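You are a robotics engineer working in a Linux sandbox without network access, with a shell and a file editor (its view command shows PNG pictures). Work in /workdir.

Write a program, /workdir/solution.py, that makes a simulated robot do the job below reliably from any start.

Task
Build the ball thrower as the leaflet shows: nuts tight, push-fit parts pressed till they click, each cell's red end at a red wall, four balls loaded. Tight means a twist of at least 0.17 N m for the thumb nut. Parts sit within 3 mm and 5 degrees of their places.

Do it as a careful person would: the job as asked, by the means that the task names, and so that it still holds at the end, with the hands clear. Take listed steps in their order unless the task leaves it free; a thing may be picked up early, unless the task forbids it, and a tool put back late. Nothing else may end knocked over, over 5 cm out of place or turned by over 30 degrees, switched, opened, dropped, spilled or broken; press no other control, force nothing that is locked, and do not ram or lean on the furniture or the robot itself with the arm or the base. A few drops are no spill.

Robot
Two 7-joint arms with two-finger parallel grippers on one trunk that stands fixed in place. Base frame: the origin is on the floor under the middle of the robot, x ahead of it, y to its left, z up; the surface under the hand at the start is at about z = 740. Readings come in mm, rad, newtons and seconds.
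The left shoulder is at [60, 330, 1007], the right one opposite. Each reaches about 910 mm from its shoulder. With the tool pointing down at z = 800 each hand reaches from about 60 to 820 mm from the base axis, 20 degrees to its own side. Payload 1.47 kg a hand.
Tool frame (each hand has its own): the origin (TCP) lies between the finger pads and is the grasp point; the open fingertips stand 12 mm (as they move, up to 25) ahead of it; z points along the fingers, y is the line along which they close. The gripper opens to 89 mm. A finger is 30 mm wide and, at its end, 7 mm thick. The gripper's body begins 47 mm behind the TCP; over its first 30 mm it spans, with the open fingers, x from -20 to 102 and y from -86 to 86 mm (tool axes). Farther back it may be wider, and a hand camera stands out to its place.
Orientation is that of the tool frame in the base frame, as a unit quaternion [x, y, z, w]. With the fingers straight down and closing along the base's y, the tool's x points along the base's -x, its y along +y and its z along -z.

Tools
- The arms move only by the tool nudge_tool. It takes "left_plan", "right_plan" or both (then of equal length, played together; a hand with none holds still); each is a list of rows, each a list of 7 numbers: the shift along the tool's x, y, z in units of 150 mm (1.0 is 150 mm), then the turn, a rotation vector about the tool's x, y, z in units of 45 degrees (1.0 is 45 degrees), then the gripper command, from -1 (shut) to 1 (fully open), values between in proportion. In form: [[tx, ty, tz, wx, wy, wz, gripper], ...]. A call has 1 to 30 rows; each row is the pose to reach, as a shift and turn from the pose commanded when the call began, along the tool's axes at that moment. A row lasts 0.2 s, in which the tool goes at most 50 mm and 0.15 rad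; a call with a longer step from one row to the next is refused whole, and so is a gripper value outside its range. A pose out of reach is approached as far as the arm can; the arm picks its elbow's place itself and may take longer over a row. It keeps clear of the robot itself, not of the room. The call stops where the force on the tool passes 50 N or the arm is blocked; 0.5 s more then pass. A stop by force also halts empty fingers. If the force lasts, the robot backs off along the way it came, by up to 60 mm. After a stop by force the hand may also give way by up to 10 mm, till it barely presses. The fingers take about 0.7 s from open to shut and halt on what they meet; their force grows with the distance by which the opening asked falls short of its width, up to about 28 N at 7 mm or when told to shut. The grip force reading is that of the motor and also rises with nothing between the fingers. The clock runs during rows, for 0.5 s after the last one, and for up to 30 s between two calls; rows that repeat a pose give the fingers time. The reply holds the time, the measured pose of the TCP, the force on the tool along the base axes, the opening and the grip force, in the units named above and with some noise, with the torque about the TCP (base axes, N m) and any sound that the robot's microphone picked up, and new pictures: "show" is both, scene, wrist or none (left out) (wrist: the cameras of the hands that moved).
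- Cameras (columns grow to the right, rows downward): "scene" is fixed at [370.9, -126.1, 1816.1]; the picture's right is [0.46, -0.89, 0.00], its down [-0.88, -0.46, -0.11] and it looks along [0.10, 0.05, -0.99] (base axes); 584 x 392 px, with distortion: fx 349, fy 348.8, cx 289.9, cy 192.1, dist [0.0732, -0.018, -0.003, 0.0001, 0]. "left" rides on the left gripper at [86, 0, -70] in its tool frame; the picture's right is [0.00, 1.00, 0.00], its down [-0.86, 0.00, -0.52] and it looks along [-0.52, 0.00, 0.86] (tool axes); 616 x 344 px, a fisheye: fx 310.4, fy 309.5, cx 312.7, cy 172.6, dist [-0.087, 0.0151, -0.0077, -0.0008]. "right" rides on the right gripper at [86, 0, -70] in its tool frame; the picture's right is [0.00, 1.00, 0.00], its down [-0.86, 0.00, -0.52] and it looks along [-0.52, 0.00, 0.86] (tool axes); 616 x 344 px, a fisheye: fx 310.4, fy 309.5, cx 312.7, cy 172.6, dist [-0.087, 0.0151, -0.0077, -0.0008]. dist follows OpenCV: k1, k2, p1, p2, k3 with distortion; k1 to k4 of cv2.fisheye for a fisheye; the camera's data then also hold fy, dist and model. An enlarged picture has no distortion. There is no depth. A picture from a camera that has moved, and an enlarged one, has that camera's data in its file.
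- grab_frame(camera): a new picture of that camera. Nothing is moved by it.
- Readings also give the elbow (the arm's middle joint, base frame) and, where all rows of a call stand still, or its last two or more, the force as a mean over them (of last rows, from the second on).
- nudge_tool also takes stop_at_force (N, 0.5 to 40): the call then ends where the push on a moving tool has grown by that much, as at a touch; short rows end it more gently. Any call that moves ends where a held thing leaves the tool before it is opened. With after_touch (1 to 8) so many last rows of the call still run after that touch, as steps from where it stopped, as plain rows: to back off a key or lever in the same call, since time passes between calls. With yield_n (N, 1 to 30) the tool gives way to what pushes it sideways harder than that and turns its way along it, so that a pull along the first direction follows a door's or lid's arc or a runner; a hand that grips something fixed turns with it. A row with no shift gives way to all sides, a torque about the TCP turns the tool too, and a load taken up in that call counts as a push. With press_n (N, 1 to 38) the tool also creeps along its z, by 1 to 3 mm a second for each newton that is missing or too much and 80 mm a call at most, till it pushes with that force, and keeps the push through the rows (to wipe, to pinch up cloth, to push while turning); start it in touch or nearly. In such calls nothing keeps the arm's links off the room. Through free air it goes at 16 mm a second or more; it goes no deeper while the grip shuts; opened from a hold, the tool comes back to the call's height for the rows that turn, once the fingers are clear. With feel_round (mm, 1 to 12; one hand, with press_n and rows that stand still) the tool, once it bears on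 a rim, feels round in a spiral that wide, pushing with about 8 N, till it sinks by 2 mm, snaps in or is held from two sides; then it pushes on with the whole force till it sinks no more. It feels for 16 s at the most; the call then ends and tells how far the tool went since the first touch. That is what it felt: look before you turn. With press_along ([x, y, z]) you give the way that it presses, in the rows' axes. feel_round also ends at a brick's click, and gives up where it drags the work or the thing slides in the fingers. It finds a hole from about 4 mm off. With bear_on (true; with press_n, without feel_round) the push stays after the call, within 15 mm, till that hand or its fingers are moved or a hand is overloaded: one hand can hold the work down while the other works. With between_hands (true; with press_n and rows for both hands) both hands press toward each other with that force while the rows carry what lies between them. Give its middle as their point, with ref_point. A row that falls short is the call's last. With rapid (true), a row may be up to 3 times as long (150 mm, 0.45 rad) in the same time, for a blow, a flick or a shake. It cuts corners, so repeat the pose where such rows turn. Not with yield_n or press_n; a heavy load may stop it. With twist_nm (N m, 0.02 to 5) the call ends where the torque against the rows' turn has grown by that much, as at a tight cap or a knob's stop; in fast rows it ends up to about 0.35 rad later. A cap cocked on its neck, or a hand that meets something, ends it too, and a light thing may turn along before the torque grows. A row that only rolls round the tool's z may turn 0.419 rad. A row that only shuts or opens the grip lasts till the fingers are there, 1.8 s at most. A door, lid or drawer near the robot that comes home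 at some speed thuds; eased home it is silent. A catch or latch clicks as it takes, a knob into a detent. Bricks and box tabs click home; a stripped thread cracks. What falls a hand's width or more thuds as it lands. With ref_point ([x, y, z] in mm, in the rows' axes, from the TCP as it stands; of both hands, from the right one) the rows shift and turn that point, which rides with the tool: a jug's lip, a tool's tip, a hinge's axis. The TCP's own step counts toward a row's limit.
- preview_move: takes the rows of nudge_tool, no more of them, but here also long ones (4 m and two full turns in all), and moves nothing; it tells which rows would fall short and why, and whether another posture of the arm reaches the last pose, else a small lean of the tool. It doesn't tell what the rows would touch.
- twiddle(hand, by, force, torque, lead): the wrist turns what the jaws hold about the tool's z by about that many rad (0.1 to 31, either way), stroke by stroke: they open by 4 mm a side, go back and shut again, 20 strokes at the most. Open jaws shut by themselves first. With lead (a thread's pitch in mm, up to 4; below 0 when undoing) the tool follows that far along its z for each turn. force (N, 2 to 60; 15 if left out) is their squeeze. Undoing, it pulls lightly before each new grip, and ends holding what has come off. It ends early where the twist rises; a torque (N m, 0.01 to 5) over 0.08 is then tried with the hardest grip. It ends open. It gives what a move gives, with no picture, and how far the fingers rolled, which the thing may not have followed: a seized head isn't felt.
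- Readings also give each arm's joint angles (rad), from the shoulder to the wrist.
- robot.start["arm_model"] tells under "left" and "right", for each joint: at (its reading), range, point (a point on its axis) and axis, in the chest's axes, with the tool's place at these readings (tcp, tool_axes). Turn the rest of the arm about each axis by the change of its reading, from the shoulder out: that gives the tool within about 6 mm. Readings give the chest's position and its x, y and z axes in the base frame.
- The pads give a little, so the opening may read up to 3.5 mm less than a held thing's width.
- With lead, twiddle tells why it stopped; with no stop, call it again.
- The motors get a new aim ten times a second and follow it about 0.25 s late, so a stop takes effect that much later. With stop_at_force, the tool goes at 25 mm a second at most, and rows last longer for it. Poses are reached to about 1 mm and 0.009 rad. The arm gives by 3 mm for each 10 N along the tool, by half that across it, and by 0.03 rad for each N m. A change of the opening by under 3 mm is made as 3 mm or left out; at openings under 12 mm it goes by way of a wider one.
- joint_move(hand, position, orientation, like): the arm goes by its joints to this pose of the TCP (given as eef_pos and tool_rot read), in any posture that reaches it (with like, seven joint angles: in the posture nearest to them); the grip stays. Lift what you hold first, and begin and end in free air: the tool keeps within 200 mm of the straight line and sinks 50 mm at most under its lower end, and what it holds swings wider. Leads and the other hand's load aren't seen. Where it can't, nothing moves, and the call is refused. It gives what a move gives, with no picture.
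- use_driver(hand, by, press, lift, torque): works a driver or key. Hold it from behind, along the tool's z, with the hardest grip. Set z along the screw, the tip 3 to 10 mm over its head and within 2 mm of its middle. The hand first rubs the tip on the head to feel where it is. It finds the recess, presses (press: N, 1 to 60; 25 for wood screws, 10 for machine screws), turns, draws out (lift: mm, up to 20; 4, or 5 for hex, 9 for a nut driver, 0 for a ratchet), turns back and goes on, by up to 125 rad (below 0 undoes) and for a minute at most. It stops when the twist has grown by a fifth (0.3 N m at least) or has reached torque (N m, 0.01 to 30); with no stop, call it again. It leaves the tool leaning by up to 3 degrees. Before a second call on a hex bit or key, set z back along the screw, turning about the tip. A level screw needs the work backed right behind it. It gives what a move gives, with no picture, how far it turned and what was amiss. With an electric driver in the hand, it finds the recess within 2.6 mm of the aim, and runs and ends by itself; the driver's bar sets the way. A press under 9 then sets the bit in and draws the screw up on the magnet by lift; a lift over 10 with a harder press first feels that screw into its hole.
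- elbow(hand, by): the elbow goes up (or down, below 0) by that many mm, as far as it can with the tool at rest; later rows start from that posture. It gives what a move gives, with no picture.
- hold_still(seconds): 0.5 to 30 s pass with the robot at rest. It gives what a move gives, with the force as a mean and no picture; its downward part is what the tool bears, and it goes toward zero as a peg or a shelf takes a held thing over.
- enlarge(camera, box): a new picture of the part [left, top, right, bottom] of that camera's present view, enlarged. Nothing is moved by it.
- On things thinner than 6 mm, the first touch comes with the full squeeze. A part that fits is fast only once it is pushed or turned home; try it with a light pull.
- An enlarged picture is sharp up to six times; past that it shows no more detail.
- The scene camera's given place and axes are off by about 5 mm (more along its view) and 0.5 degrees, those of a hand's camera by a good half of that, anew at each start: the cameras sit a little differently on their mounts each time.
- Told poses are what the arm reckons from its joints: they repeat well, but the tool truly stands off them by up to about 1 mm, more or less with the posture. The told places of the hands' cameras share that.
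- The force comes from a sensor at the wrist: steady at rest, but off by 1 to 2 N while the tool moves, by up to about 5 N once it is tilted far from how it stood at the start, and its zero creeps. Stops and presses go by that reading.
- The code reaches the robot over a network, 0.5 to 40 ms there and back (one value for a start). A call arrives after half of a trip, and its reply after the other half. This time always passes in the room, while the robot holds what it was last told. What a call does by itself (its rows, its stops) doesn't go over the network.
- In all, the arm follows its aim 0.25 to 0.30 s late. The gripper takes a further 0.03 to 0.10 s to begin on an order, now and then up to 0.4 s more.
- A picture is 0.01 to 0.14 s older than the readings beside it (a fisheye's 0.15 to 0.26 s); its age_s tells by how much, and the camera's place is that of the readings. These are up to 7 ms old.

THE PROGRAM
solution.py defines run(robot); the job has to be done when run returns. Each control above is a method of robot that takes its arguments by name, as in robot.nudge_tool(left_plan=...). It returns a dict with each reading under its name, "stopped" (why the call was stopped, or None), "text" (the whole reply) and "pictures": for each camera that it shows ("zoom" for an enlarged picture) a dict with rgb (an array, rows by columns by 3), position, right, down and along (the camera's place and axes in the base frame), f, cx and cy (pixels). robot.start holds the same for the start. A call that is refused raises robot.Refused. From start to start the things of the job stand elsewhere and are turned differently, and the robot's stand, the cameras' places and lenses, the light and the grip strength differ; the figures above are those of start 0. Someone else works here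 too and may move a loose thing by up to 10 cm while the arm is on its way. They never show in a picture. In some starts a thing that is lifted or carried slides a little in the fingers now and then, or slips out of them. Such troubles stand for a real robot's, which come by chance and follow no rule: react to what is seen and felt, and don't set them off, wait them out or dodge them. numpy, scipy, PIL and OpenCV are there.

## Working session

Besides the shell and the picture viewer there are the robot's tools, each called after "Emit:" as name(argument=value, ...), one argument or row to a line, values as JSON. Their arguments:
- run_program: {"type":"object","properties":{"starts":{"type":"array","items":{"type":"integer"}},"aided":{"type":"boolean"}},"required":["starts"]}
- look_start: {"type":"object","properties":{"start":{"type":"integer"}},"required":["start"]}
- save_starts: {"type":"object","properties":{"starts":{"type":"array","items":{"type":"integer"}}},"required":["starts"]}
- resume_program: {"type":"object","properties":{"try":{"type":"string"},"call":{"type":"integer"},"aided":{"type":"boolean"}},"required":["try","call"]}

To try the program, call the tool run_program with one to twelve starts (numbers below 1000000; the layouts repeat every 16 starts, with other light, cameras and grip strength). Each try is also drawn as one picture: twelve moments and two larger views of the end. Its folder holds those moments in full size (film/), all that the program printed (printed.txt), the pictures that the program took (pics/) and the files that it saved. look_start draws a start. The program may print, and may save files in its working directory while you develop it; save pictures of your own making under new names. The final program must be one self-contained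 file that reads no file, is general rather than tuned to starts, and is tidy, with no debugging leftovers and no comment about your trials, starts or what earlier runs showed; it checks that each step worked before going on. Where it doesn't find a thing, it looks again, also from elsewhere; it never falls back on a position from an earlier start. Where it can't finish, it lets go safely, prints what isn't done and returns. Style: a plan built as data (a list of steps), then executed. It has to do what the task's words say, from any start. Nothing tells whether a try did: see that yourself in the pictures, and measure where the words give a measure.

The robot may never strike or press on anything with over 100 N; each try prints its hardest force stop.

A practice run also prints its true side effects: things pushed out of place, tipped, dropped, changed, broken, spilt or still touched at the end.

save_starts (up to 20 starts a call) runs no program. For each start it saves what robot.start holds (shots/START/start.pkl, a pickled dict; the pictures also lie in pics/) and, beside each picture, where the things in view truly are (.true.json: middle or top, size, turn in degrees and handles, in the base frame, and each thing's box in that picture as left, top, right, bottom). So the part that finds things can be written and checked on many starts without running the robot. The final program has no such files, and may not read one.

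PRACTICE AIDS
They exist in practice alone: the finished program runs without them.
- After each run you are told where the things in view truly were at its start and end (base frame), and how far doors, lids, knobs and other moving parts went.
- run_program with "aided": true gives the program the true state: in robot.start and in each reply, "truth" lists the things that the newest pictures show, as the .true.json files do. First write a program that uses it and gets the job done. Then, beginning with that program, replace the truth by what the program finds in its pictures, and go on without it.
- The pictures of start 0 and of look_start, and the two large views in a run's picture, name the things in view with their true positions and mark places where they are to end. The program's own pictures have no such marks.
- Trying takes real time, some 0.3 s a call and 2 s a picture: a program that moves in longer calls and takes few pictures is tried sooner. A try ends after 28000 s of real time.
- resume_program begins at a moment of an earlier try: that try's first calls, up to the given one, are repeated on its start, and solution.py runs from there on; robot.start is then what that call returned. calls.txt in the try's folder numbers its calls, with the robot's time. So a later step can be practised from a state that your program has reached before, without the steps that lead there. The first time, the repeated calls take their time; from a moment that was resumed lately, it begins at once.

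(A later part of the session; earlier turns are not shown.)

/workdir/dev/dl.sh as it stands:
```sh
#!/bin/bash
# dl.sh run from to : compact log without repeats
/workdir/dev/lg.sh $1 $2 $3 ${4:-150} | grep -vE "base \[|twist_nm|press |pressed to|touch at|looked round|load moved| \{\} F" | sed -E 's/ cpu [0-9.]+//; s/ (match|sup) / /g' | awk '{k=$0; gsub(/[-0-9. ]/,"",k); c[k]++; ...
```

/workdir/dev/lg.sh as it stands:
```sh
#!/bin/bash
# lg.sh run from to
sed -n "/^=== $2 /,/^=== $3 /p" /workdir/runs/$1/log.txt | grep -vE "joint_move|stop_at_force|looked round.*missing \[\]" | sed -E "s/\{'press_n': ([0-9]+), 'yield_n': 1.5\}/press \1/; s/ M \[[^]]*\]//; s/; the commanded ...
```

Emit:
run_program(
  starts=[3,9],
  aided=true,
)

```text
start 3: the program ran to its end; ended at 2007 s after 1072 calls; force stops 0; side effects: mk cell0 on the floor; mk ball1 is still touched; picture: runs/027_start3/film.png
truly, at the start (base frame, mm): thrower base middle [541.0, -1.0, 781.0], turned -97.0 degrees; clamp plate middle [556.0, -174.0, 760.0], turned -7.0 degrees; motor middle [566.0, 167.0, 781.0], turned -97.0 degrees; spacer middle [502.0, 175.0, 764.0], turned -97.0 degrees; motor middle [573.0, 227.0, 781.0], turned -97.0 degrees; spacer middle [508.0, 229.0, 764.0], turned -97.0 degrees; practice ball middle [663.0, 307.0, 768.0], turned -97.0 degrees; practice ball middle [655.0, 237.0, 768.0], turned -97.0 degrees; practice ball middle [733.0, 298.0, 768.0], turned -97.0 degrees; practice ball middle [724.0, 229.0, 768.0], turned -97.0 degrees; thumb nut middle [521.0, 293.0, 755.0], turned -97.0 degrees; flywheel middle [666.0, -263.0, 759.0], turned -97.0 degrees; lithium cell middle [448.0, -322.0, 757.0], turned -97.0 degrees; thumb nut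 middle [528.0, 353.0, 755.0], turned -97.0 degrees; flywheel middle [655.0, -352.0, 759.0], turned -97.0 degrees; lithium cell middle [502.0, -329.0, 757.0], turned -97.0 degrees
truly, at the end (base frame, mm): thrower base middle [538.0, -3.0, 781.0], turned -97.0 degrees; clamp plate middle [488.0, 3.0, 800.0], turned 83.0 degrees; motor middle [495.0, 50.0, 799.0], turned -114.0 degrees; spacer middle [501.0, 99.0, 782.0], turned -87.0 degrees; motor middle [482.0, -44.0, 799.0], turned 156.0 degrees; spacer middle [476.0, -91.0, 782.0], turned 61.0 degrees; practice ball middle [546.0, -4.0, 826.0], turned -141.0 degrees; practice ball middle [173.0, 192.0, 754.0], turned -99.0 degrees; practice ball middle [540.0, -3.0, 866.0], turned -85.0 degrees; practice ball middle [797.0, 86.0, 759.0], turned -119.0 degrees; thumb nut middle [476.0, -92.0, 816.0], turned -147.0 degrees; flywheel middle [482.0, -44.0, 826.0], turned -137.0 degrees; thumb nut middle [501.0, 99.0, 816.0], turned -129.0 degrees; flywheel middle [495.0, 50.0, 826.0], turned -92.0 degrees; lithium cell middle [564.0, 72.0, 777.0], turned -98.0 degrees; ball chute middle [544.0, -4.0, 816.0], turned -98.0 degrees
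left motor: the left hand did not arrive (dropped for the test)
right motor: the left hand did not arrive (dropped for the test)
left spacer: the left hand did not arrive (dropped for the test)
right spacer: the left hand did not arrive (dropped for the test)
right spacer: the left arm refused: it found no way there; nothing moved
clamp plate: the right hand did not arrive (dropped for the test)
clamp plate: the clamp plate could not be gripped where it lay
left thumb nut: the left hand did not arrive (dropped for the test)
right thumb nut: the left hand did not arrive (dropped for the test)
left flywheel: the right hand did not arrive (dropped for the test)
right flywheel: the right hand did not arrive (dropped for the test)
front cell: the right hand did not arrive (dropped for the test)
control board: the right hand did not arrive (dropped for the test)
knob: the right hand did not arrive (dropped for the test)
knob: the left hand did not arrive (stopped in row 9 (left hand): the arm was blocked (forearm on something outside); the commanded pose is now the measured one)
knob: it would not go in
knob: the knob is not where it was
servo: the right hand did not arrive (dropped for the test)
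feeder: the left hand did not arrive (dropped for the test)
first ball: the left hand did not arrive (dropped for the test)
second ball: the left hand did not arrive (dropped for the test)
third ball: the left hand did not arrive (dropped for the test)
third ball: it is not to be seen in the thrower
Not done: back cell, tube, third ball, fourth ball

start 9: the program ran to its end; ended at 1617 s after 621 calls; force stops 7, the hardest at 64 N; side effects: none; picture: runs/027_start9/film.png
truly, at the start (base frame, mm): thrower base middle [597.0, 17.0, 781.0], turned -84.0 degrees; clamp plate middle [649.0, -149.0, 760.0], turned 6.0 degrees; motor middle [585.0, 186.0, 781.0], turned -84.0 degrees; spacer middle [521.0, 180.0, 764.0], turned -84.0 degrees; motor middle [579.0, 246.0, 781.0], turned -84.0 degrees; spacer middle [515.0, 234.0, 764.0], turned -84.0 degrees; practice ball middle [650.0, 343.0, 768.0], turned -84.0 degrees; practice ball middle [657.0, 274.0, 768.0], turned -84.0 degrees; practice ball middle [720.0, 350.0, 768.0], turned -84.0 degrees; practice ball middle [727.0, 281.0, 768.0], turned -84.0 degrees; thumb nut middle [514.0, 300.0, 755.0], turned -84.0 degrees; flywheel middle [776.0, -212.0, 759.0], turned -84.0 degrees; lithium cell middle [576.0, -317.0, 757.0], turned -84.0 degrees; thumb nut middle [508.0, 359.0, 755.0], turned -84.0 degrees; flywheel middle [785.0, -301.0, 759.0], turned -84.0 degrees; lithium cell middle [630.0, -312.0, 757.0], turned -84.0 degrees
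truly, at the end (base frame, mm): thrower base middle [592.0, 24.0, 781.0], turned -83.0 degrees; clamp plate middle [597.0, -27.0, 786.0], turned 27.0 degrees; motor middle [549.0, -30.0, 799.0], turned 145.0 degrees; spacer middle [556.0, -78.0, 782.0], turned 50.0 degrees; motor middle [536.0, 64.0, 799.0], turned -80.0 degrees; spacer middle [531.0, 113.0, 782.0], turned -162.0 degrees; practice ball middle [653.0, 345.0, 768.0], turned -84.0 degrees; practice ball middle [660.0, 276.0, 768.0], turned -84.0 degrees; practice ball middle [723.0, 352.0, 768.0], turned -84.0 degrees; practice ball middle [730.0, 283.0, 768.0], turned -84.0 degrees; thumb nut middle [555.0, -78.0, 816.0], turned -120.0 degrees; flywheel middle [536.0, 64.0, 826.0], turned -72.0 degrees; lithium cell middle [598.0, 103.0, 777.0], turned -83.0 degrees; thumb nut middle [530.0, 112.0, 816.0], turned -108.0 degrees; flywheel middle [549.0, -30.0, 826.0], turned -48.0 degrees; lithium cell middle [638.0, 108.0, 777.0], turned -83.0 degrees
e right hand did not arrive (stopped in row 9 (right hand): the force on the tool passed its limit at 56 N (the readings are from after the stop); the commanded pose is now the measured one)
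clamp plate: the right hand did not arrive (out of reach)
clamp plate: the right hand did not arrive (out of reach)
clamp plate: the right hand did not arrive (stopped in row 10 (right hand): the force on the tool passed its limit at 64 N (the readings are from after the stop); the commanded pose is now the measured one)
clamp plate: the right hand did not arrive (out of reach)
clamp plate: the right hand did not arrive (out of reach)
clamp plate: the right hand did not arrive (stopped in row 11 (right hand): the force on the tool passed its limit at 50 N (the readings are from after the stop); the commanded pose is now the measured one)
clamp plate: the right hand did not arrive (out of reach)
clamp plate: the right hand did not arrive (out of reach)
clamp plate: the right hand did not arrive (stopped in row 19 (right hand): the force on the tool passed its limit at 50 N (the readings are from after the stop); the commanded pose is now the measured one)
clamp plate: the right hand did not arrive (stopped in row 9 (right hand): the force on the tool passed its limit at 50 N (the readings are from after the stop); the commanded pose is now the measured one)
clamp plate: the right hand did not arrive (out of reach)
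clamp plate: the right hand did not arrive (out of reach)
left thumb nut: the left hand did not arrive (dropped for the test)
right thumb nut: the left hand did not arrive (dropped for the test)
left flywheel: the right hand did not arrive (dropped for the test)
right flywheel: the right hand did not arrive (dropped for the test)
front cell: the right hand did not arrive (dropped for the test)
back cell: the right hand did not arrive (dropped for the test)
control board: the right hand did not arrive (dropped for the test)
control board: the right hand did not arrive (out of reach)
control board: the right hand did not arrive (out of reach)
control board: the right hand did not arrive (out of reach)
control board: the right hand did not arrive (out of reach)
control board: the right hand did not arrive (out of reach)
control board: the right hand did not arrive (out of reach)
control board: the right hand did not arrive (out of reach)
control board: the right hand did not arrive (out of reach)
control board: the control board could not be gripped where it lay
```

```bash
cd /workdir; dev/dl.sh 027_start3 0 10 170
```

```text
=== 0 left motor after call 34 t=30.9 real 93
 gauged right level 748.4 mount [ 0.63 0.98 -2.73]
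 gauged left level 748.4 mount [ 3.13 -1.22 -4.6 ]
 plan left cost 3.6 lean 0,0 w 24 from [-167.36 3.8 -0.07] up [ 0. -0. 1.]
 #50 located motor [-169.64 5.51 0.09] flat True 0.66
 [72.6] picked w 24.3 in hand vs plan [-0.5 0.33 -0.45 -0.03 -0.13 0.27] 0.66
 DROPPED at [-119.07 -17.59 121.38] after 88.0
PRINT left motor: the left hand did not arrive (dropped for the test)
 #59 identify motor at [-153.51 -1.8 0.09] up [-0. -0. 1.] 0.62 0.78 flat True sure True
 truth: off 1.2 size [24.0, 24.0, 67.0]
 plan left cost 3.6 lean 0,0 w 24 from [-153.51 -1.8 0.09] up [-0. -0. 1.]
 #62 located motor [-153.21 -2. 0.02] flat True 0.69
 [88.6] picked w 24.3 in hand vs plan [-0.35 0.49 -0.22 0.03 -0.19 0.06] 0.67
 inserted True clicked False off [-0.13 -0.94 -0.09 0.03 -0.27 -0.11]
 #74 [102.2] inspect fitted [-0.28 -0.59 -0.12 -0. -0.2 -0. ] 0.66 (1.26) 0.65 view 0.88
=== 1 right motor after call 74 t=102.2 real 223
 plan left cost 3.9 lean 0,0 w 24 from [-227.1 3.45 -0.07] up [-0. -0. 1.]
 #77 located motor [-229.93 5.46 0.05] flat True 0.59
 [111.3] picked w 24.3 in hand vs plan [-1.07 0.21 0.37 -0.04 -0. -0.19] 0.64
 DROPPED at [-80.19 -23.93 140.38] after 198.0
PRINT right motor: the left hand did not arrive (dropped for the test)
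 #88 identify motor at [-144.21 -13.77 12.16] up [ 1. -0. -0.] 0.45 0.85 flat True sure True
 truth: off 1.4 size [24.0, 24.0, 67.0]
 plan left cost 16.3 lean 50,40 w 24 from [-144.21 -13.77 12.16] up [ 1. -0. -0.] RELAY to [-231.17 6.64 0. ] up [0. 0. 1.]
 #91 located motor [-143.25 -13.69 11.8 ] flat True 0.53
 [141.8] picked w 24.3 in hand vs plan [ 0.57 -0.2 0.16 0. 0.08 0.02] 0.54
 plan left cost 3.8 lean 0,0 w 24 from [-231.49 7.38 -0.07] up [ 0. -0. 1.]
 #104 located motor [-230.27 6.5 0.01] flat True 0.64
 [167.9] picked w 24.3 in hand vs plan [ 0.17 -0.03 0.18 0.17 -0.13 -0.11] 0.63
 inserted True clicked False off [ 0.48 -0.13 -0.18 0.03 -0.09 0. ]
 #116 [186.4] inspect fitted [ 0.71 -0.53 0.53 -0.15 -0.36 0. ] 0.68 (1.30) 0.67 view 0.88
=== 2 left spacer after call 116 t=186.4 real 387
 plan left cost 3.1 lean 0,0 w 15 from [-225.63 -58.61 -0.09] up [0.01 0. 1. ]
 #119 located spacer [-224.84 -58.99 -0.11] flat True 0.62
 [194.6] picked w 14.7 in hand vs plan [-0.25 0.24 -0.04 0.03 -0.17 -0.1 ] 0.45
 DROPPED at [-96.03 -49.4 119.08] after 166.0
PRINT left spacer: the left hand did not arrive (dropped for the test)
 #128 identify spacer at [-132.26 -86.86 7.25] up [ 1. -0. -0.] 0.68 0.77 flat True sure True
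 truth: off 0.7 size [15.0, 15.0, 31.0]
 plan left cost 3.3 lean 0,0 w 15 from [-170.69 -58.78 -0.01] up [0. 0. 1.]
 #131 located spacer [-170.61 -59.47 -0.05] flat True 0.73
 [211.9] picked w 14.7 in hand vs plan [-0.56 0.17 -0.17 -0.05 -0.13 -0.09] 0.56
 inserted True clicked False off [-0.11 -0.52 -0.09 -0.29 0.24 0. ]
 #142 [226.0] inspect fitted [-1.19 1.12 -0.69 0.05 -1.64 -0. ] 0.76 (1.15) 0.85 view 0.91
=== 3 right spacer after call 142 t=226.0 real 472
 plan left cost 17.0 lean 50,40 w 15.0 from [-131.97 -86.48 7.25] up [ 1. -0. -0.] RELAY to [-225.83 -0.06 0. ] up [0. 0. 1.]
 #145 located spacer [-131.88 -86.49 7.26] flat True 0.69
 [236.4] picked w 14.1 in hand vs plan [-0.47 -0.24 -0.97 -0.55 -0.07 0.06] 0.53
 DROPPED at [-213.24 -16.96 54.68] after 143.0
PRINT right spacer: the left hand did not arrive (dropped for the test)
 #154 identify spacer at [-253.03 -24.71 7.4 ] up [ 1. 0. -0.] 0.67 0.73 flat True sure True
 truth: off 0.9 size [15.0, 15.0, 31.0]
 plan left cost 16.7 lean 50,40 w 15.0 from [-253.03 -24.71 7.4 ] up [ 1. 0. -0.] RELAY to [-225.83 -0.06 0. ] up [0. 0. 1.]
 #157 located spacer [-229.87 -3.4 7.33] flat True 0.69
 [259.1] picked w 14.1 in hand vs plan [ 0.18 0.69 -0.85 -0.58 0.23 0.05] 0.68
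 plan left cost 3.6 lean 1,0 w 15 from [-225.85 0.38 0.15] up [ 0.01 -0. 1. ]
PRINT right spacer: the left arm refused: it found no way there; nothing moved
 plan left cost 3.9 lean 1,0 w 15 from [-225.85 0.38 0.15] up [ 0.01 -0.01 1. ]
 #174 located spacer [-225.07 1.31 -0.26] flat True 0.72
 [301.1] picked w 14.7 in hand vs plan [-0.07 0.49 -0.44 0.02 0.14 0.25] 0.57
 inserted True clicked False off [-0.61 -0.5 -0.24 0.16 -0.25 -0. ]
 #186 [322.0] inspect fitted [-1.44 1.02 -1.58 -0.01 -2.14 -0. ] 0.78 (1.18) 0.68 view 0.90
=== 4 clamp plate after call 186 t=322.0 real 663
 plan right cost 4.5 lean 0,0 w 42 from [171.42 34.65 10.56] up [0. 0. 1.]
 #191 located clamp plate [170.34 34.84 9.98] flat False 0.35
 [337.4] picked w 41.9 in hand vs plan [ 0.1 0.9 -0.41 -0.5 0.01 0.18] 0.82
 DROPPED at [ 38.57 -32.38 125.18] after 182.0
PRINT clamp plate: the right hand did not arrive (dropped for the test)
 #205 identify clamp plate at [70.38 29.53 43.29] up [ 0.24 -0.31 -0.92] 0.79 0.82 flat False sure True
 truth: off 2.2 size [218.0, 42.0, 5.0]
 plan NONE from [70.38 29.53 43.29] up [ 0.24 -0.31 -0.92]
PRINT clamp plate: the clamp plate could not be gripped where it lay
 #211 identify clamp plate at [70.42 27.22 32.04] up [-0.25 0.01 0.97] 0.70 0.83 flat False sure True
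 truth: off 1.9 size [218.0, 42.0, 5.0]
 plan right cost 5.9 lean 4,10 w 42 from [70.42 27.22 32.04] up [-0.25 0.01 0.97]
 #214 located clamp plate [70.54 30.14 37.18] flat False 0.48
 [391.0] picked w 41.9 in hand vs plan [ 0.23 0.57 1.14 -0.26 -0.03 0.36] 0.81
 inserted True clicked False off [ 0.71 0.19 0.33 -0.11 -0.07 -0.01]
 #226 [407.9] inspect fitted [ 0.64 -0.57 0.26 -1.38 -0.25 -0.19] 0.83 (1.18) 0.85 view 0.77
=== 5 left thumb nut after call 226 t=407.9 real 822
 plan left cost 3.1 lean 0,0 w 25 from [-290.43 -52.4 0.05] up [0. 0. 1.]
 #231 located thumb nut [-290.36 -52.47 -0.17] flat True 0.76
 [421.6] picked w 24.0 in hand vs plan [-1.23 0.15 -0.11 0.01 -0.02 -0.34] 0.69
 DROPPED at [-153.9 -50.25 83.98] after 147.0
PRINT left thumb nut: the left hand did not arrive (dropped for the test)
 #240 identify thumb nut at [-187.94 -50.16 0.04] up [-0. 0. 1.] 0.70 0.98 flat True sure True
 truth: off 1.2 size [25.0, 25.0, 15.0]
 plan left cost 3.1 lean 0,0 w 25 from [-350.75 -52.38 0.16] up [-0. 0. 1.]
 #243 located thumb nut [-349.38 -52.28 0.22] flat True 0.74
 [438.6] picked w 24.3 in hand vs plan [-0.33 0.27 -0.12 -0.01 -0.03 0.18] 0.69
 inserted True clicked False off [ 0.23 0.21 6.06 0.19 -0.22 0. ]
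 #255 [454.8] inspect fitted [-0.32 0.8 6.09 -0. -0.18 -0. ] 0.68 (1.05) 0.97 view 1.00
=== 6 right thumb nut after call 255 t=454.8 real 903
 plan left cost 3.4 lean 0,0 w 25 from [-188.43 -50.74 0.04] up [-0. 0. 1.]
 #260 located thumb nut [-188.53 -50.31 0.2 ] flat True 0.77
 [467.1] picked w 24.3 in hand vs plan [-0.01 0.29 0.41 0.13 0.41 -0.21] 0.74
 DROPPED at [-22.22 -51.11 129.68] after 200.0
PRINT right thumb nut: the left hand did not arrive (dropped for the test)
 #271 identify thumb nut at [-69.21 -50.4 54.05] up [-0. 0.01 1. ] 0.72 0.97 flat False sure True
 truth: off 0.9 size [25.0, 25.0, 15.0]
 plan left cost 4.3 lean 0,0 w 25 from [-69.21 -50.4 54.05] up [-0. 0.01 1. ]
 #274 located thumb nut [-69.24 -50.71 54.07] flat False 0.00
 [487.6] picked w 24.3 in hand vs plan [ 0.16 0.32 0.1 -0.26 0.03 0.05] 0.75
 inserted True clicked False off [-0.76 -0.34 6.26 0.57 0.21 -0. ]
 #287 [504.5] inspect fitted [-0.84 0.55 5.72 0.18 -0.24 -0. ] 0.67 (1.03) 0.98 view 1.00
=== 7 left flywheel after call 287 t=504.5 real 991
 plan right cost 3.7 lean 0,0 w 56 from [336.1 153.97 -0.18] up [-0. 0. 1.]
 #292 located flywheel [335.09 153.71 -0.12] flat True 0.54
 [520.0] picked w 47.7 in hand vs plan [ 0.45 0.05 -1.82 0.05 -0.2 0.29] 0.47
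 DROPPED at [143.36 52. 67.58] after 223.0
PRINT left flywheel: the right hand did not arrive (dropped for the test)
 #303 identify flywheel at [186.68 72.47 21.32] up [-0. 0. -1.] 0.50 0.90 flat True sure True
 truth: off 1.8 size [56.0, 56.0, 22.0]
 plan right cost 3.6 lean 0,0 w 56 from [186.68 72.47 21.32] up [-0. 0. -1.]
 #306 located flywheel [186.58 72.63 21.35] flat True 0.54
 [542.0] picked w 48.3 in hand vs plan [-0.67 -0.2 7.47 0.69 0.54 1.34] 0.55
 inserted True clicked True off [-0.19 -0.33 -3.26 -0.99 -0.5 0.15]
 #319 [561.0] inspect fitted [ 0.38 0.62 -0.29 0.36 -0.31 0. ] 0.64 (1.28) 0.76 view 1.00
=== 8 right flywheel after call 319 t=561.0 real 1106
 plan right cost 3.5 lean 0,0 w 56 from [247.15 154.86 -0.19] up [-0. -0. 1.]
 #322 located flywheel [245.69 155.22 21.46] flat True 0.59
 [570.1] picked w 47.2 in hand vs plan [ 0.26 -0.04 0.1 0.06 -0.07 -0.7 ] 0.58
 DROPPED at [146.82 51.73 65.38] after 151.0
PRINT right flywheel: the right hand did not arrive (dropped for the test)
 #331 identify flywheel at [176.43 76.18 25.94] up [ 0.05 -0.19 -0.98] 0.58 0.90 flat False sure True
 truth: off 1.6 size [56.0, 56.0, 22.0]
 plan right cost 4.2 lean 12,0 w 56 from [176.43 76.18 25.94] up [ 0.05 -0.19 -0.98]
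 #334 located flywheel [177.13 80.27 4.99] flat False 0.20
 [589.4] picked w 47.2 in hand vs plan [-0.34 -0.06 -1.22 0.05 0.08 0.21] 0.51
 inserted True clicked True off [ 0.35 -0.47 -2.85 -0.95 -0.28 0. ]
 #347 [608.3] inspect fitted [-0.14 0.53 -0.34 -0.31 -0.27 0. ] 0.59 (1.18) 0.76 view 1.00
=== 9 front cell after call 347 t=608.3 real 1192
 plan right cost 6.5 lean 10,10 w 18.3 from [329.32 -54.66 12. ] up [-1. 0. -0.]
 #350 located cell [328.6 -55.32 9.01] flat True 0.79
 [618.6] picked w 18.4 in hand vs plan [-0.82 -0.47 0.59 0.15 -0.27 0.03] 0.60
 DROPPED at [252.58 -41.93 77.38] after 95.0
PRINT front cell: the right hand did not arrive (dropped for the test)
 plan right cost 6.9 lean 10,10 w 18.3 from [332.93 0.4 9.19] up [-1. -0. 0.]
 #363 located cell [329.18 -0.41 8.93] flat True 0.78
 [636.9] picked w 18.4 in hand vs plan [ 0.23 -0.34 0.44 0.06 0.02 -0.05] 0.59
 inserted True clicked True off [ 0.2 -0.1 -0.51 -0.21 -0.19 0.07]
 #379 [663.9] inspect fitted [-0.18 0.12 -0.12 0.11 -0.01 -0. ] 0.88 (1.25) 0.88 view 0.85
=== 10 back cell after call 379 t=663.9 real 1301
```

View /workdir/runs/027_start3/film.png

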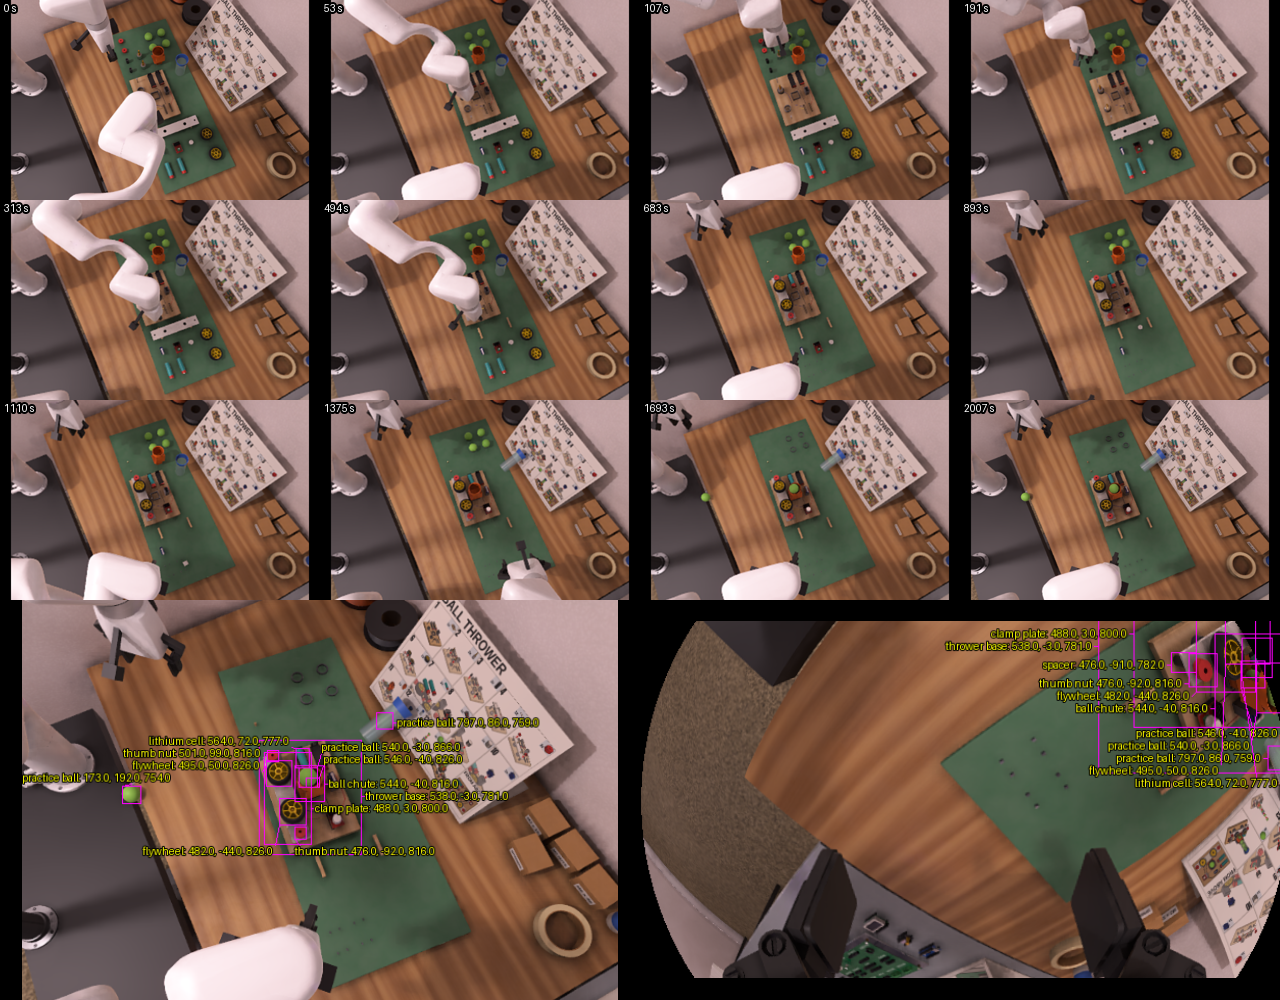

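```bash
cd /workdir; dev/dl.sh 027_start3 10 20 170 | grep -v "truth: off" | head -150
```

```text
=== 10 back cell after call 379 t=663.9 real 1301
FAILED back cell no cell is to be seen
=== 11 control board after call 441 t=779.9 real 1471
 plan right cost 4.9 lean 0,0 w 30 from [257.43 15.11 -0.15] up [0. 0. 1.]
 #444 located control board [255.48 14.06 -0.08] flat True 0.50
 [788.1] picked w 30.1 in hand vs plan [-0.53 0.11 0.16 -0.06 -0.15 0.02] 0.36
 DROPPED at [177.11 24.51 67.48] after 163.0
PRINT control board: the right hand did not arrive (dropped for the test)
 #453 identify control board at [220.57 18.26 -0.27] up [ 0. -0. 1.] 0.53 0.80 flat True sure True
 plan right cost 4.9 lean 0,0 w 30 from [220.57 18.26 -0.27] up [ 0. -0. 1.]
 #458 located control board [220.53 18.95 -0.15] flat True 0.43
 [809.5] picked w 30.1 in hand vs plan [-0.23 -0.17 0.03 0.09 0.01 0.2 ] 0.37
 inserted True clicked True off [ 1.67 -1.99 0.05 0.07 0.35 0.23]
 #471 [825.5] inspect fitted [-1.25 -0.03 1.69 -0.31 0.33 0.23] 0.48 (0.96) 0.68 view 1.00
=== 12 knob after call 471 t=825.5 real 1560
 plan right cost 3.8 lean 0,0 w 19.1 from [254.92 79.71 -0.08] up [0. 0. 1.]
 #474 located knob [253.18 79.81 -0.2 ] flat True 0.56
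 [833.2] picked w 18.4 in hand vs plan [ 0.39 -0.39 0.29 -0.28 0.07 0.09] 0.62
 DROPPED at [129.2 49.25 88.18] after 134.0
PRINT knob: the right hand did not arrive (dropped for the test)
 #483 identify knob at [174.57 60.2 14.46] up [-0.01 0.01 -1. ] 0.52 0.82 flat False sure True
 plan left cost 33.7 lean 29,60 w 19.1 from [174.57 60.2 14.46] up [-0.01 0.01 -1. ] RELAY to [-329.56 -22.95 9.53] up [1. 0. 0.]
 #490 located knob [175.05 60.14 16.98] flat True 0.46
 [861.3] picked w 18.9 in hand vs plan [ 3. 1.01 -0.25 0.08 -0.01 -0.12] 0.38
PRINT knob: the left hand did not arrive ( 9 (left hand): the arm was blocked (forearm on something outside)
 plan right cost 33.4 lean 59,30 w 19.1 from [175.14 60.07 17.19] up [ 0.01 -0.01 -1. ] RELAY to [292.05 67.8 9.53] up [-1. -0. 0.]
 #510 located knob [175.84 60.52 16.77] flat True 0.45
 [909.8] picked w 18.9 in hand vs plan [-0.13 -0.16 1. 0.18 -0.13 -0.21] 0.42
 plan right cost 16.9 lean 60,30 w 19.1 from [292.44 67.69 9.22] up [-1. -0. 0.] RELAY to [340.69 -31.11 0. ] up [0. 0. 1.]
 #522 located knob [291.37 69.42 6.11] flat False 0.32
 plan right cost 3.4 lean 0,0 w 19.1 from [340.87 -30.55 -0.14] up [ 0. -0. 1.]
 inserted False clicked False off [ 2.07 -0.13 10.35 -0.37 -0.07 0.41]
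 inserted False clicked False off [-4.04 0.35 12.09 -0.14 -0.12 0.25]
 inserted False clicked False off [-3.5 -5.33 12.5 -0.13 0.27 -0.08]
PRINT knob: it would not go in
 #573 identify base at [ 0.39 -0.76 0.06] up [ 0. -0. 1.] 0.47 0.71 flat False sure True
 plan right cost 3.8 lean 1,0 w 19.1 from [339.82 -29.7 2.22] up [0.01 0. 1. ]
 #580 identify knob at [341.4 -28.79 0.17] up [-0. 0. 1.] 0.42 0.31 flat True sure False
PRINT knob: the knob is not where it was
 #583 identify knob at [341.32 -29.65 16.89] up [-0. -0. -1.] 0.57 0.68 flat True sure True
 plan right cost 34.8 lean 40,50 w 19.1 from [341.32 -29.65 16.89] up [-0. -0. -1.] RELAY to [333.84 25.1 9.53] up [1. 0. 0.]
 inserted True clicked True off [ 0.2 0.19 0.87 0.23 0.49 -0.3 ]
 #615 [1138.3] inspect fitted [-0.6 -0.58 1.66 -1.4 -0.25 -0. ] 0.43 (0.86) 0.92 view 1.00
=== 13 servo after call 615 t=1138.3 real 2315
 plan right cost 3.7 lean 0,0 w 12 from [244.63 -52.3 0.06] up [ 0. -0. 1.]
 #620 located servo [241.45 -53.13 0.01] flat True 0.61
 [1153.6] picked w 12.0 in hand vs plan [-0.35 0.1 -0.4 0.17 0.28 0.96] 0.44
 DROPPED at [165.57 -17.89 131.88] after 162.0
PRINT servo: the right hand did not arrive (dropped for the test)
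 #629 identify servo at [207.32 -36.88 -0.1 ] up [0. 0. 1.] 0.63 0.93 flat True sure True
 plan right cost 3.8 lean 0,0 w 12 from [207.32 -36.88 -0.1 ] up [0. 0. 1.]
 #634 located servo [206.85 -35.6 0.07] flat True 0.59
 [1174.2] picked w 12.0 in hand vs plan [-0.39 -0.19 0.4 0.12 -0.02 0.15] 0.49
 inserted True clicked True off [ 0.64 -1.09 0.18 0.51 -0.25 0.39]
 #648 [1193.1] inspect fitted [-1.18 -0.32 0.94 -0.31 0.49 -0. ] 0.57 (1.03) 0.90 view 0.92
=== 14 feeder after call 648 t=1193.1 real 2442
 plan left cost 4.1 lean 0,0 w 54 from [-176.24 85.58 -0.71] up [ 0. -0. 1.]
 #653 located feeder [-178.19 87.39 0.41] flat True 0.60
 [1207.2] picked w 54.1 in hand vs plan [ 0.26 -0.32 0.42 -0.07 0.09 0.21] 0.61
 DROPPED at [-51.73 29.29 185.88] after 162.0
PRINT feeder: the left hand did not arrive (dropped for the test)
 #673 GONE tube [-87.4 166.4 -0.45]
 #674 identify feeder at [-84.8 120.12 99.19] up [ 0.63 0.05 -0.77] 0.34 0.57 flat False sure False
 #675 identify feeder at [-91.53 126.26 89.57] up [ 0.66 0.2 -0.72] 0.48 0.53 flat False sure False
 #682 identify feeder at [-80.12 100.24 10.21] up [-0. -0.75 0.66] 0.58 0.72 flat False sure True
 plan left cost 14.3 lean 1,50 w 50 from [-80.12 100.24 10.21] up [-0. -0.75 0.66] RELAY to [-321.91 -23.12 0. ] up [0. 0. 1.]
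 #685 located feeder [-79.44 99.15 10.99] flat False 0.76
 [1278.4] picked w 49.9 in hand vs plan [ 0.89 -0.19 -0.25 -0.32 -0.47 0.02] 0.68
 plan left cost 3.6 lean 0,0 w 54 from [-321.42 -23.02 0.9 ] up [ 0. -0. 1.]
 #697 located feeder [-322.3 -23.05 0.4 ] flat True 0.64
 [1303.4] picked w 54.1 in hand vs plan [-0.19 -0.06 -0.29 0.08 -0.03 0.44] 0.59
 inserted True clicked False off [-0.09 0.1 1.56 0.03 -0.01 0.23]
 #709 [1320.5] inspect fitted [ 0.05 0.07 1.53 0.07 0.21 -0.68] 0.67 (1.12) 0.92 view 0.99
 #713 [1329.5] inspect fitted [-0.1 0.06 1.76 0.02 -0.24 -0.52] 0.61 (1.02) 0.97 view 1.00
 #719 [1338.5] inspect fitted [-0.07 0.09 0.3 -0.14 -0.29 -0.46] 0.61 (1.02) 0.96 view 1.00
=== 15 tube after call 719 t=1338.5 real 2691
 #782 identify tube at [681.92 70.99 23.44] up [-0.76 -0.65 0.04] 0.26 0.29 flat True sure False
FAILED tube no tube is to be seen
=== 16 first ball after call 782 t=1448.0 real 2862
 #786 tube right eye [ 20.8 -158.86 279.38] green [-0.25 -0.06 -0.02 -0.11]
 plan left cost 3.7 lean 0,0 w 40 from [-252.31 85.85 17.62] up [-0. -0. 1.]
 #791 located ball [-253.73 87.75 19.78] flat True 0.89
 [1473.3] picked w 32.3 in hand vs plan [-1.09 0.49 -0.47 0.04 0.1 1.18] 0.56
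 DROPPED at [-110.09 42.02 102.38] after 172.0
PRINT first ball: the left hand did not arrive (dropped for the test)
 #808 identify ball at [-143.65 63.28 19.69] up [-0. 0. 1.] 0.40 0.93 flat True sure False
 #811 identify ball at [-143.15 64.1 19.54] up [-0. 0. 1.] 0.53 0.91 flat True sure False
 plan left cost 3.7 lean 0,0 w 40 from [-321.2 84.33 18.35] up [0. 0. 1.]
 #814 located ball [-323.72 87.15 19.88] flat True 0.91
 [1512.0] picked w 33.3 in hand vs plan [-0.83 -0.36 -0.41 -0.06 -0.09 -0.55] 0.47
 #827 tube right eye [ 20.8 -158.86 279.38] green [ 1.07 0.19 0. -0. ]
=== 17 second ball after call 827 t=1536.8 real 3007
 plan left cost 3.9 lean 0,0 w 40 from [-255.06 155.64 19.74] up [-0. 0. 1.]
 #832 located ball [-253.87 155.36 19.81] flat True 0.89
 [1551.7] picked w 32.3 in hand vs plan [-1.15 0.7 0.52 0.39 0.02 2.19] 0.52
 DROPPED at [-119.03 76.22 105.28] after 188.0
PRINT second ball: the left hand did not arrive (dropped for the test)
 #848 GONE ball [-142.51 61.68 19.54]
 #855 identify ball at [-122.38 240.99 19.84] up [-0. -0. 1.] 0.28 0.50 flat True sure False
 #859 tube right eye [ 20.8 -158.86 279.38] green [1.09 0.22 0. 0. ]
=== 18 third ball after call 859 t=1597.6 real 3116
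 plan left cost 4.0 lean 0,0 w 40 from [-322.4 152.24 17.35] up [-0. -0. 1.]
 #864 located ball [-323.65 154.55 19.83] flat True 0.89
 [1611.5] picked w 33.3 in hand vs plan [-0.91 0.47 -0.39 -0.26 0.02 0.39] 0.48
 DROPPED at [-266.55 128.82 68.88] after 67.0
PRINT third ball: the left hand did not arrive (dropped for the test)
 #881 identify ball at [-143.87 -69.43 19.87] up [0. 0. 1.] 0.69 0.84 flat True sure True
 #886 identify ball at [-119.7 248.68 7.11] up [0. 0. 1.] 0.41 0.66 flat False sure False
 #896 tube right eye [ 20.8 -158.86 279.38] green [1.1 0.19 0.01 0. ]
 plan left cost 3.5 lean 0,0 w 40 from [-143.87 -69.43 19.87] up [0. 0. 1.]
 #901 located ball [-144.53 -69.51 19.62] flat True 0.72
 [1675.0] picked w 33.3 in hand vs plan [-0.57 -0. -0.4 -0.19 0. 2.87] 0.57
 #914 tube right eye [ 20.8 -158.86 279.38] green [1.17 1.05 0.04 0. ]
PRINT third ball: it is not to be seen in the thrower
 #929 identify ball at [-120.18 247.82 7.14] up [0. 0. 1.] 0.44 0.66 flat False sure False
 #935 GONE ball [-120.18 247.82 7.14]
 #941 tube right eye [ 20.8 -158.86 279.38] green [ 1.18 1.05 0.02 -0. ]
 #998 identify ball at [-144.7 -388.1 4.22] up [-0.01 -0. 1. ] 0.30 0.81 flat False sure False
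 #1005 identify tube at [682.08 75.91 23.57] up [ 0.54 -0.84 0.04] 0.26 0.29 flat True sure False
FAILED third ball no ball is to be seen
=== 19 fourth ball after call 1005 t=1873.5 real 3697
 #1062 identify ball at [-145.75 -387.41 5.26] up [-0. -0. 1.] 0.30 0.80 flat False sure False
 #1069 identify tube at [682.41 75.71 23.55] up [-0.98 0.2 0.04] 0.27 0.28 flat True sure False
FAILED fourth ball no ball is to be seen
PRINT Not done: back cell, tube, third ball, fourth ball
END 2007.0 real 3970
```

```bash
cd /workdir; dev/dl.sh 027_start9 0 20 170 | grep -v "truth: off" | grep -vE "inserted True|located|picked" | head -150
```

```text
=== 0 left motor after call 37 t=28.0 real 98
 gauged right level 749.1 mount [ 0.86 -0.5 -0.07]
 gauged left level 749.5 mount [2.57 2.59 3.57]
 plan left cost 3.8 lean 0,0 w 24 from [-169.41 4.28 0.06] up [0. 0. 1.]
 DROPPED at [-87.42 -31.59 121.88] after 135.0
PRINT left motor: the left hand did not arrive (dropped for the test)
 #59 identify motor at [-163.37 -15.05 12.23] up [ 1. -0. -0.01] 0.43 0.81 flat True sure False
 plan left cost 4.2 lean 0,0 w 24 from [-230.17 4.49 0.08] up [0. 0. 1.]
 #73 [98.0] inspect fitted [-0.42 -0.12 0.18 -0.04 -0.18 0. ] 0.66 (1.27) 0.68 view 0.89
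=== 1 right motor after call 73 t=98.0 real 226
 plan left cost 16.7 lean 50,40 w 24 from [-163.36 -14.59 12.23] up [ 1. -0. -0.01] RELAY to [-362.73 19.5 0. ] up [0. 0. 1.]
 DROPPED at [-305.54 -1.59 57.78] after 152.0
PRINT right motor: the left hand did not arrive (dropped for the test)
 #85 identify motor at [-230.34 -20.16 11.71] up [ 1. -0. 0.] 0.47 0.83 flat True sure True
 plan left cost 16.1 lean 60,30 w 24 from [-230.34 -20.16 11.71] up [ 1. -0. 0.] RELAY to [-311.39 10.36 0. ] up [0. 0. 1.]
 #88 identify motor at [-327.64 -17.81 12. ] up [1. 0. 0.] 0.51 0.75 flat True sure True
 re-plan [ -0.1 -1.01 97.33 -80.47 -160.76 -0. ]
 plan right cost 18.6 lean 50,40 w 11 from [-327.64 -17.81 12. ] up [ 0.6 -0.8 0. ] RELAY to [-183.62 1.64 0. ] up [0. 0. 1.]
 #94 identify motor at [-229.7 -20.78 12.07] up [0.82 0.57 0. ] 0.56 0.87 flat True sure True
 re-plan [ 0.09 -1.45 97.98 152.71 -94.22 -0. ]
 plan left cost 16.1 lean 60,30 w 24 from [-229.7 -20.78 12.07] up [-0.45 0.89 0. ] RELAY to [-311.39 10.36 0. ] up [0. 0. 1.]
 plan left cost 3.9 lean 0,0 w 24 from [-312.09 10.92 -0.65] up [ 0. -0. 1.]
 #124 [224.6] inspect fitted [ 0.19 0.43 -0.03 -0.13 -0.19 -0. ] 0.64 (1.23) 0.72 view 0.89
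=== 2 left spacer after call 124 t=224.6 real 469
 plan left cost 3.2 lean 0,0 w 15 from [-225.4 -59.52 -0.12] up [ 0. -0. 1.]
 DROPPED at [-94.74 -51.11 111.58] after 184.0
PRINT left spacer: the left hand did not arrive (dropped for the test)
 #136 identify spacer at [-111.37 -48.03 40.04] up [-0.12 -0.4 -0.91] 0.58 0.78 flat False sure True
 plan left cost 11.1 lean 4,20 w 15.0 from [-111.37 -48.03 40.04] up [-0.12 -0.4 -0.91] RELAY to [-363.21 16.21 0. ] up [0. 0. 1.]
 #139 identify spacer at [-108.88 -50.72 48.4 ] up [-0. 0.01 -1. ] 0.73 0.85 flat False sure True
 re-plan [-12.56 0.39 11.82 -0.21 24.06 -0. ]
 plan left cost 4.1 lean 0,0 w 15 from [-108.97 -50.51 17.2 ] up [ 0.01 -0. 1. ]
 #155 [303.8] inspect fitted [-0.32 0.84 -1.61 0.06 -1.6 0. ] 0.78 (1.18) 0.84 view 0.91
=== 3 right spacer after call 155 t=303.8 real 657
 plan left cost 3.6 lean 0,0 w 15 from [-169.97 -59.18 -0.16] up [0. 0. 1.]
 DROPPED at [-125.17 -58.6 120.18] after 72.0
PRINT right spacer: the left hand did not arrive (dropped for the test)
 #169 identify spacer at [-155.67 -55.1 7.31] up [-0.38 -0.92 -0. ] 0.65 0.68 flat True sure True
 plan left cost 16.9 lean 50,40 w 15.0 from [-155.67 -55.1 7.31] up [-0.38 -0.92 -0. ] RELAY to [-363.63 16.63 0. ] up [0. 0. 1.]
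 plan left cost 3.8 lean 1,0 w 15 from [-363.49 17.23 -0.36] up [0.01 0.01 1. ]
 #186 identify spacer at [-364.73 17.08 30.9 ] up [ 0. -0. -1.] 0.51 0.93 flat True sure False
 #198 [383.0] inspect fitted [-0.78 0.71 -1.19 -0.02 -1.98 -0. ] 0.82 (1.24) 0.67 view 0.91
=== 4 clamp plate after call 198 t=383.0 real 804
 plan right cost 4.8 lean 1,0 w 42 from [169.64 33.29 8.32] up [0. 0.01 1. ]
 DROPPED at [ 19.38 -41.32 126.78] after 212.0
PRINT clamp plate: the right hand did not arrive (dropped for the test)
 #214 identify clamp plate at [ 86.45 -19.38 17.85] up [-0.05 -0.26 -0.97] 0.66 0.83 flat False sure True
 #219 identify clamp plate at [ 84.17 -62.14 25.79] up [-0.06 -0.53 -0.85] 0.59 0.68 flat False sure True
 plan NONE from [ 84.17 -62.14 25.79] up [-0.06 -0.53 -0.85]
PRINT clamp plate: the clamp plate could not be gripped where it lay
 #226 identify clamp plate at [ 79.5 -18.48 37.55] up [ 0.05 -0.79 0.61] 0.73 0.81 flat False sure True
 plan NONE from [ 79.5 -18.48 37.55] up [ 0.05 -0.79 0.61]
PRINT clamp plate: the clamp plate could not be gripped where it lay
 plan NONE from [83.8 30.27 16.76] up [ 0. -0.4 0.92]
PRINT clamp plate: the clamp plate could not be gripped where it lay
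 #239 identify clamp plate at [65.2 59.47 22.05] up [ 0.91 -0.28 0.32] 0.50 0.90 flat False sure False
 #240 identify clamp plate at [57.45 28.24 32.61] up [-0. -0.83 0.56] 0.56 0.68 flat False sure False
 #246 identify clamp plate at [59.41 22.09 32.52] up [0. 0.83 0.56] 0.55 0.68 flat False sure False
PRINT clamp plate: the right hand did not arrive ( 20 (right hand): the force on the tool passed its limit at 50 N (the readings are from after the stop)
PRINT clamp plate: the right hand did not arrive (out of reach)
PRINT clamp plate: the right hand did not arrive ( 11 (right hand): the force on the tool passed its limit at 50 N (the readings are from after the stop)
PRINT clamp plate: the right hand did not arrive (out of reach)
PRINT clamp plate: the right hand did not arrive (out of reach)
PRINT clamp plate: the right hand did not arrive ( 9 (right hand): the force on the tool passed its limit at 56 N (the readings are from after the stop)
FAILED clamp plate giving up on the clamp plate
=== 5 left thumb nut after call 297 t=1003.3 real 2724
 plan left cost 2.9 lean 0,0 w 25 from [-350.94 -53.16 -0.02] up [ 0. -0. 1.]
 DROPPED at [-247.42 -49.97 56.98] after 108.0
PRINT left thumb nut: the left hand did not arrive (dropped for the test)
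 #311 identify thumb nut at [-296.68 -51.19 15.12] up [-0. -0. 1.] 0.71 0.96 flat False sure True
 plan left cost 3.2 lean 0,0 w 25 from [-296.68 -51.19 15.12] up [-0. -0. 1.]
 #325 [1072.7] inspect fitted [-0.17 0.01 5.78 -0.18 0.14 -0. ] 0.73 (1.13) 0.97 view 1.00
=== 6 right thumb nut after call 325 t=1072.7 real 2905
 plan left cost 3.3 lean 0,0 w 25 from [-288.98 -57.18 -0.01] up [ 0. -0. 1.]
 DROPPED at [-217.71 -54.16 52.28] after 73.0
PRINT right thumb nut: the left hand did not arrive (dropped for the test)
 #339 identify thumb nut at [-267.53 -56.31 0.11] up [ 0. -0. 1.] 0.74 0.97 flat True sure True
 plan left cost 3.3 lean 0,0 w 25 from [-267.53 -56.31 0.11] up [ 0. -0. 1.]
 #354 [1114.2] inspect fitted [-0.68 -0.07 5.99 -0.33 0.15 -0. ] 0.76 (1.18) 0.97 view 1.00
=== 7 left flywheel after call 354 t=1114.2 real 2994
 plan right cost 5.5 lean 10,10 w 56 from [247.76 143.95 -0.47] up [-0. 0. 1.]
 DROPPED at [186.39 105.99 50.68] after 75.0
PRINT left flywheel: the right hand did not arrive (dropped for the test)
 #370 identify flywheel at [222.54 132.57 21.3 ] up [-0. -0. -1.] 0.56 0.90 flat True sure True
 plan right cost 5.4 lean 10,10 w 56 from [222.54 132.57 21.3 ] up [-0. -0. -1.]
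 #387 [1171.5] inspect fitted [ 0.41 0.31 -0.65 0.07 0.06 -0. ] 0.63 (1.27) 0.68 view 1.00
=== 8 right flywheel after call 387 t=1171.5 real 3109
 plan right cost 6.0 lean 10,10 w 56 from [340.94 144.16 -2.84] up [-0. 0. 1.]
 DROPPED at [258.78 90.73 64.78] after 100.0
PRINT right flywheel: the right hand did not arrive (dropped for the test)
 #399 identify flywheel at [295.71 115.69 21.12] up [ 0. 0. -1.] 0.54 0.80 flat True sure True
 plan right cost 4.1 lean 0,0 w 56 from [295.71 115.69 21.12] up [ 0. 0. -1.]
 #415 [1215.5] inspect fitted [-0.39 -0.12 -0.34 0.12 -0.05 0. ] 0.64 (1.27) 0.74 view 1.00
=== 9 front cell after call 415 t=1215.5 real 3212
 plan right cost 14.8 lean 10,10 w 18.3 from [330.45 -64.85 8.76] up [-1. 0. -0.01] RELAY to [-187.16 -9.24 9.12] up [-1. -0. 0.]
 DROPPED at [283.68 -57.96 75.48] after 59.0
PRINT front cell: the right hand did not arrive (dropped for the test)
 #427 identify cell at [328.32 -61.8 8.95] up [-0.31 -0.95 -0. ] 0.67 0.97 flat True sure True
 plan right cost 14.8 lean 10,10 w 18.3 from [328.32 -61.8 8.95] up [-0.31 -0.95 -0. ] RELAY to [-187.16 -9.24 9.12] up [-1. -0. 0.]
 plan left cost 6.5 lean 10,10 w 18.3 from [-187.07 -9.66 8.36] up [-1. 0. 0.]
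 #460 [1315.4] inspect fitted [ 0. 0.08 -0.23 -0.56 0.71 -0. ] 0.84 (1.20) 0.88 view 0.98
=== 10 back cell after call 460 t=1315.4 real 3441
 plan right cost 11.7 lean 11,10 w 18.3 from [331.89 -12.78 8.78] up [-1. 0. -0.01] RELAY to [-186.39 -9.4 9.12] up [-1. -0. 0.]
 DROPPED at [236.24 -9.95 76.08] after 121.0
PRINT back cell: the right hand did not arrive (dropped for the test)
 #475 GONE control board [257.86 3.65 -0.07]
 #476 identify cell at [286.35 -28.78 8.79] up [ 1. 0. -0.] 0.69 0.95 flat True sure True
 #477 identify control board at [249.7 15.43 -0.43] up [-0. 0. 1.] 0.40 0.80 flat True sure False
 #478 identify control board at [249.7 15.41 -0.43] up [-0. 0. 1.] 0.40 0.80 flat True sure False
 plan right cost 12.5 lean 10,10 w 18.3 from [286.35 -28.78 8.79] up [ 1. 0. -0.] RELAY to [-186.39 -9.4 9.12] up [-1. -0. 0.]
 plan left cost 4.6 lean 0,0 w 18.3 from [-186.61 -8.9 8.33] up [-1. -0. 0.]
 re-plan [ 0.49 -6.53 -0.63 -0.26 0.04 0. ]
 plan left cost 4.6 lean 0,0 w 18.3 from [-183.18 -3.3 8.83] up [ 1. -0. 0.]
 #514 [1411.6] inspect fitted [-0.09 0.06 -0.28 -0.6 0.5 -0. ] 0.85 (1.22) 0.89 view 0.93
=== 11 control board after call 514 t=1411.6 real 3668
 plan right cost 5.5 lean 0,0 w 30 from [250.73 13.82 -0.43] up [-0. 0. 1.]
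 DROPPED at [88.91 36.17 73.18] after 180.0
PRINT control board: the right hand did not arrive (dropped for the test)
 #528 identify control board at [134.2 32.56 8.87] up [-0.55 -0.03 0.83] 0.42 0.88 flat False sure True
 plan right cost 7.7 lean 34,0 w 30 from [134.2 32.56 8.87] up [-0.55 -0.03 0.83]
 #531 identify control board at [131.15 33.08 12.73] up [-0.64 -0.06 0.77] 0.37 0.84 flat True sure False
PRINT control board: the right hand did not arrive (out of reach)
PRINT control board: the right hand did not arrive (out of reach)
 plan right cost 11.4 lean 33,0 w 30 from [134.9 32.39 7.18] up [-0.55 -0.04 0.84]
PRINT control board: the right hand did not arrive (out of reach)
PRINT control board: the control board could not be gripped where it lay
 #587 identify control board at [135.23 31.92 7.6 ] up [-0.51 -0.03 0.86] 0.39 0.85 flat False sure False
 #588 identify control board at [135.1 31.89 7.93] up [-0.51 -0.03 0.86] 0.38 0.87 flat False sure False
 #591 identify control board at [132.84 32.47 13.01] up [-0.59 -0.06 0.81] 0.47 0.79 flat False sure True
 inserted False clicked False off [ 3.89 2.81 15.94 0.09 1.91 0.03]
 inserted False clicked False off [ 1.59 0.1 16.84 0.12 0.16 0.09]
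 #608 [1597.7] {'press_n': 22, 'feel_round': 5} F [-3.1 -1.7 10.8] w 28.0 | : [-6.8, 2.8, -4.3] / stops so far: 7, the hardest at 64 N
 #613 [1604.0] inspect fitted [ 0.38 -0.06 0.94 -0.04 0.51 -0.23] 0.48 (0.95) 0.78 view 0.99
 #615 [1607.5] inspect fitted [ 0.3 0.2 1.08 0.1 0.22 -0.19] 0.47 (0.95) 0.75 view 0.97
 #621 [1617.3] inspect fitted [ 0.5 0.29 -1.06 0.05 -0.17 0.85] 0.39 (0.79) 0.74 view 0.97
=== 12 knob after call 621 t=1617.3 real 4201
 plan right cost 4.4 lean 0,0 w 19.1 from [265.07 73.9 -0.12] up [-0. -0. 1.]
CAPPED
END 1617.3 real 4201
```

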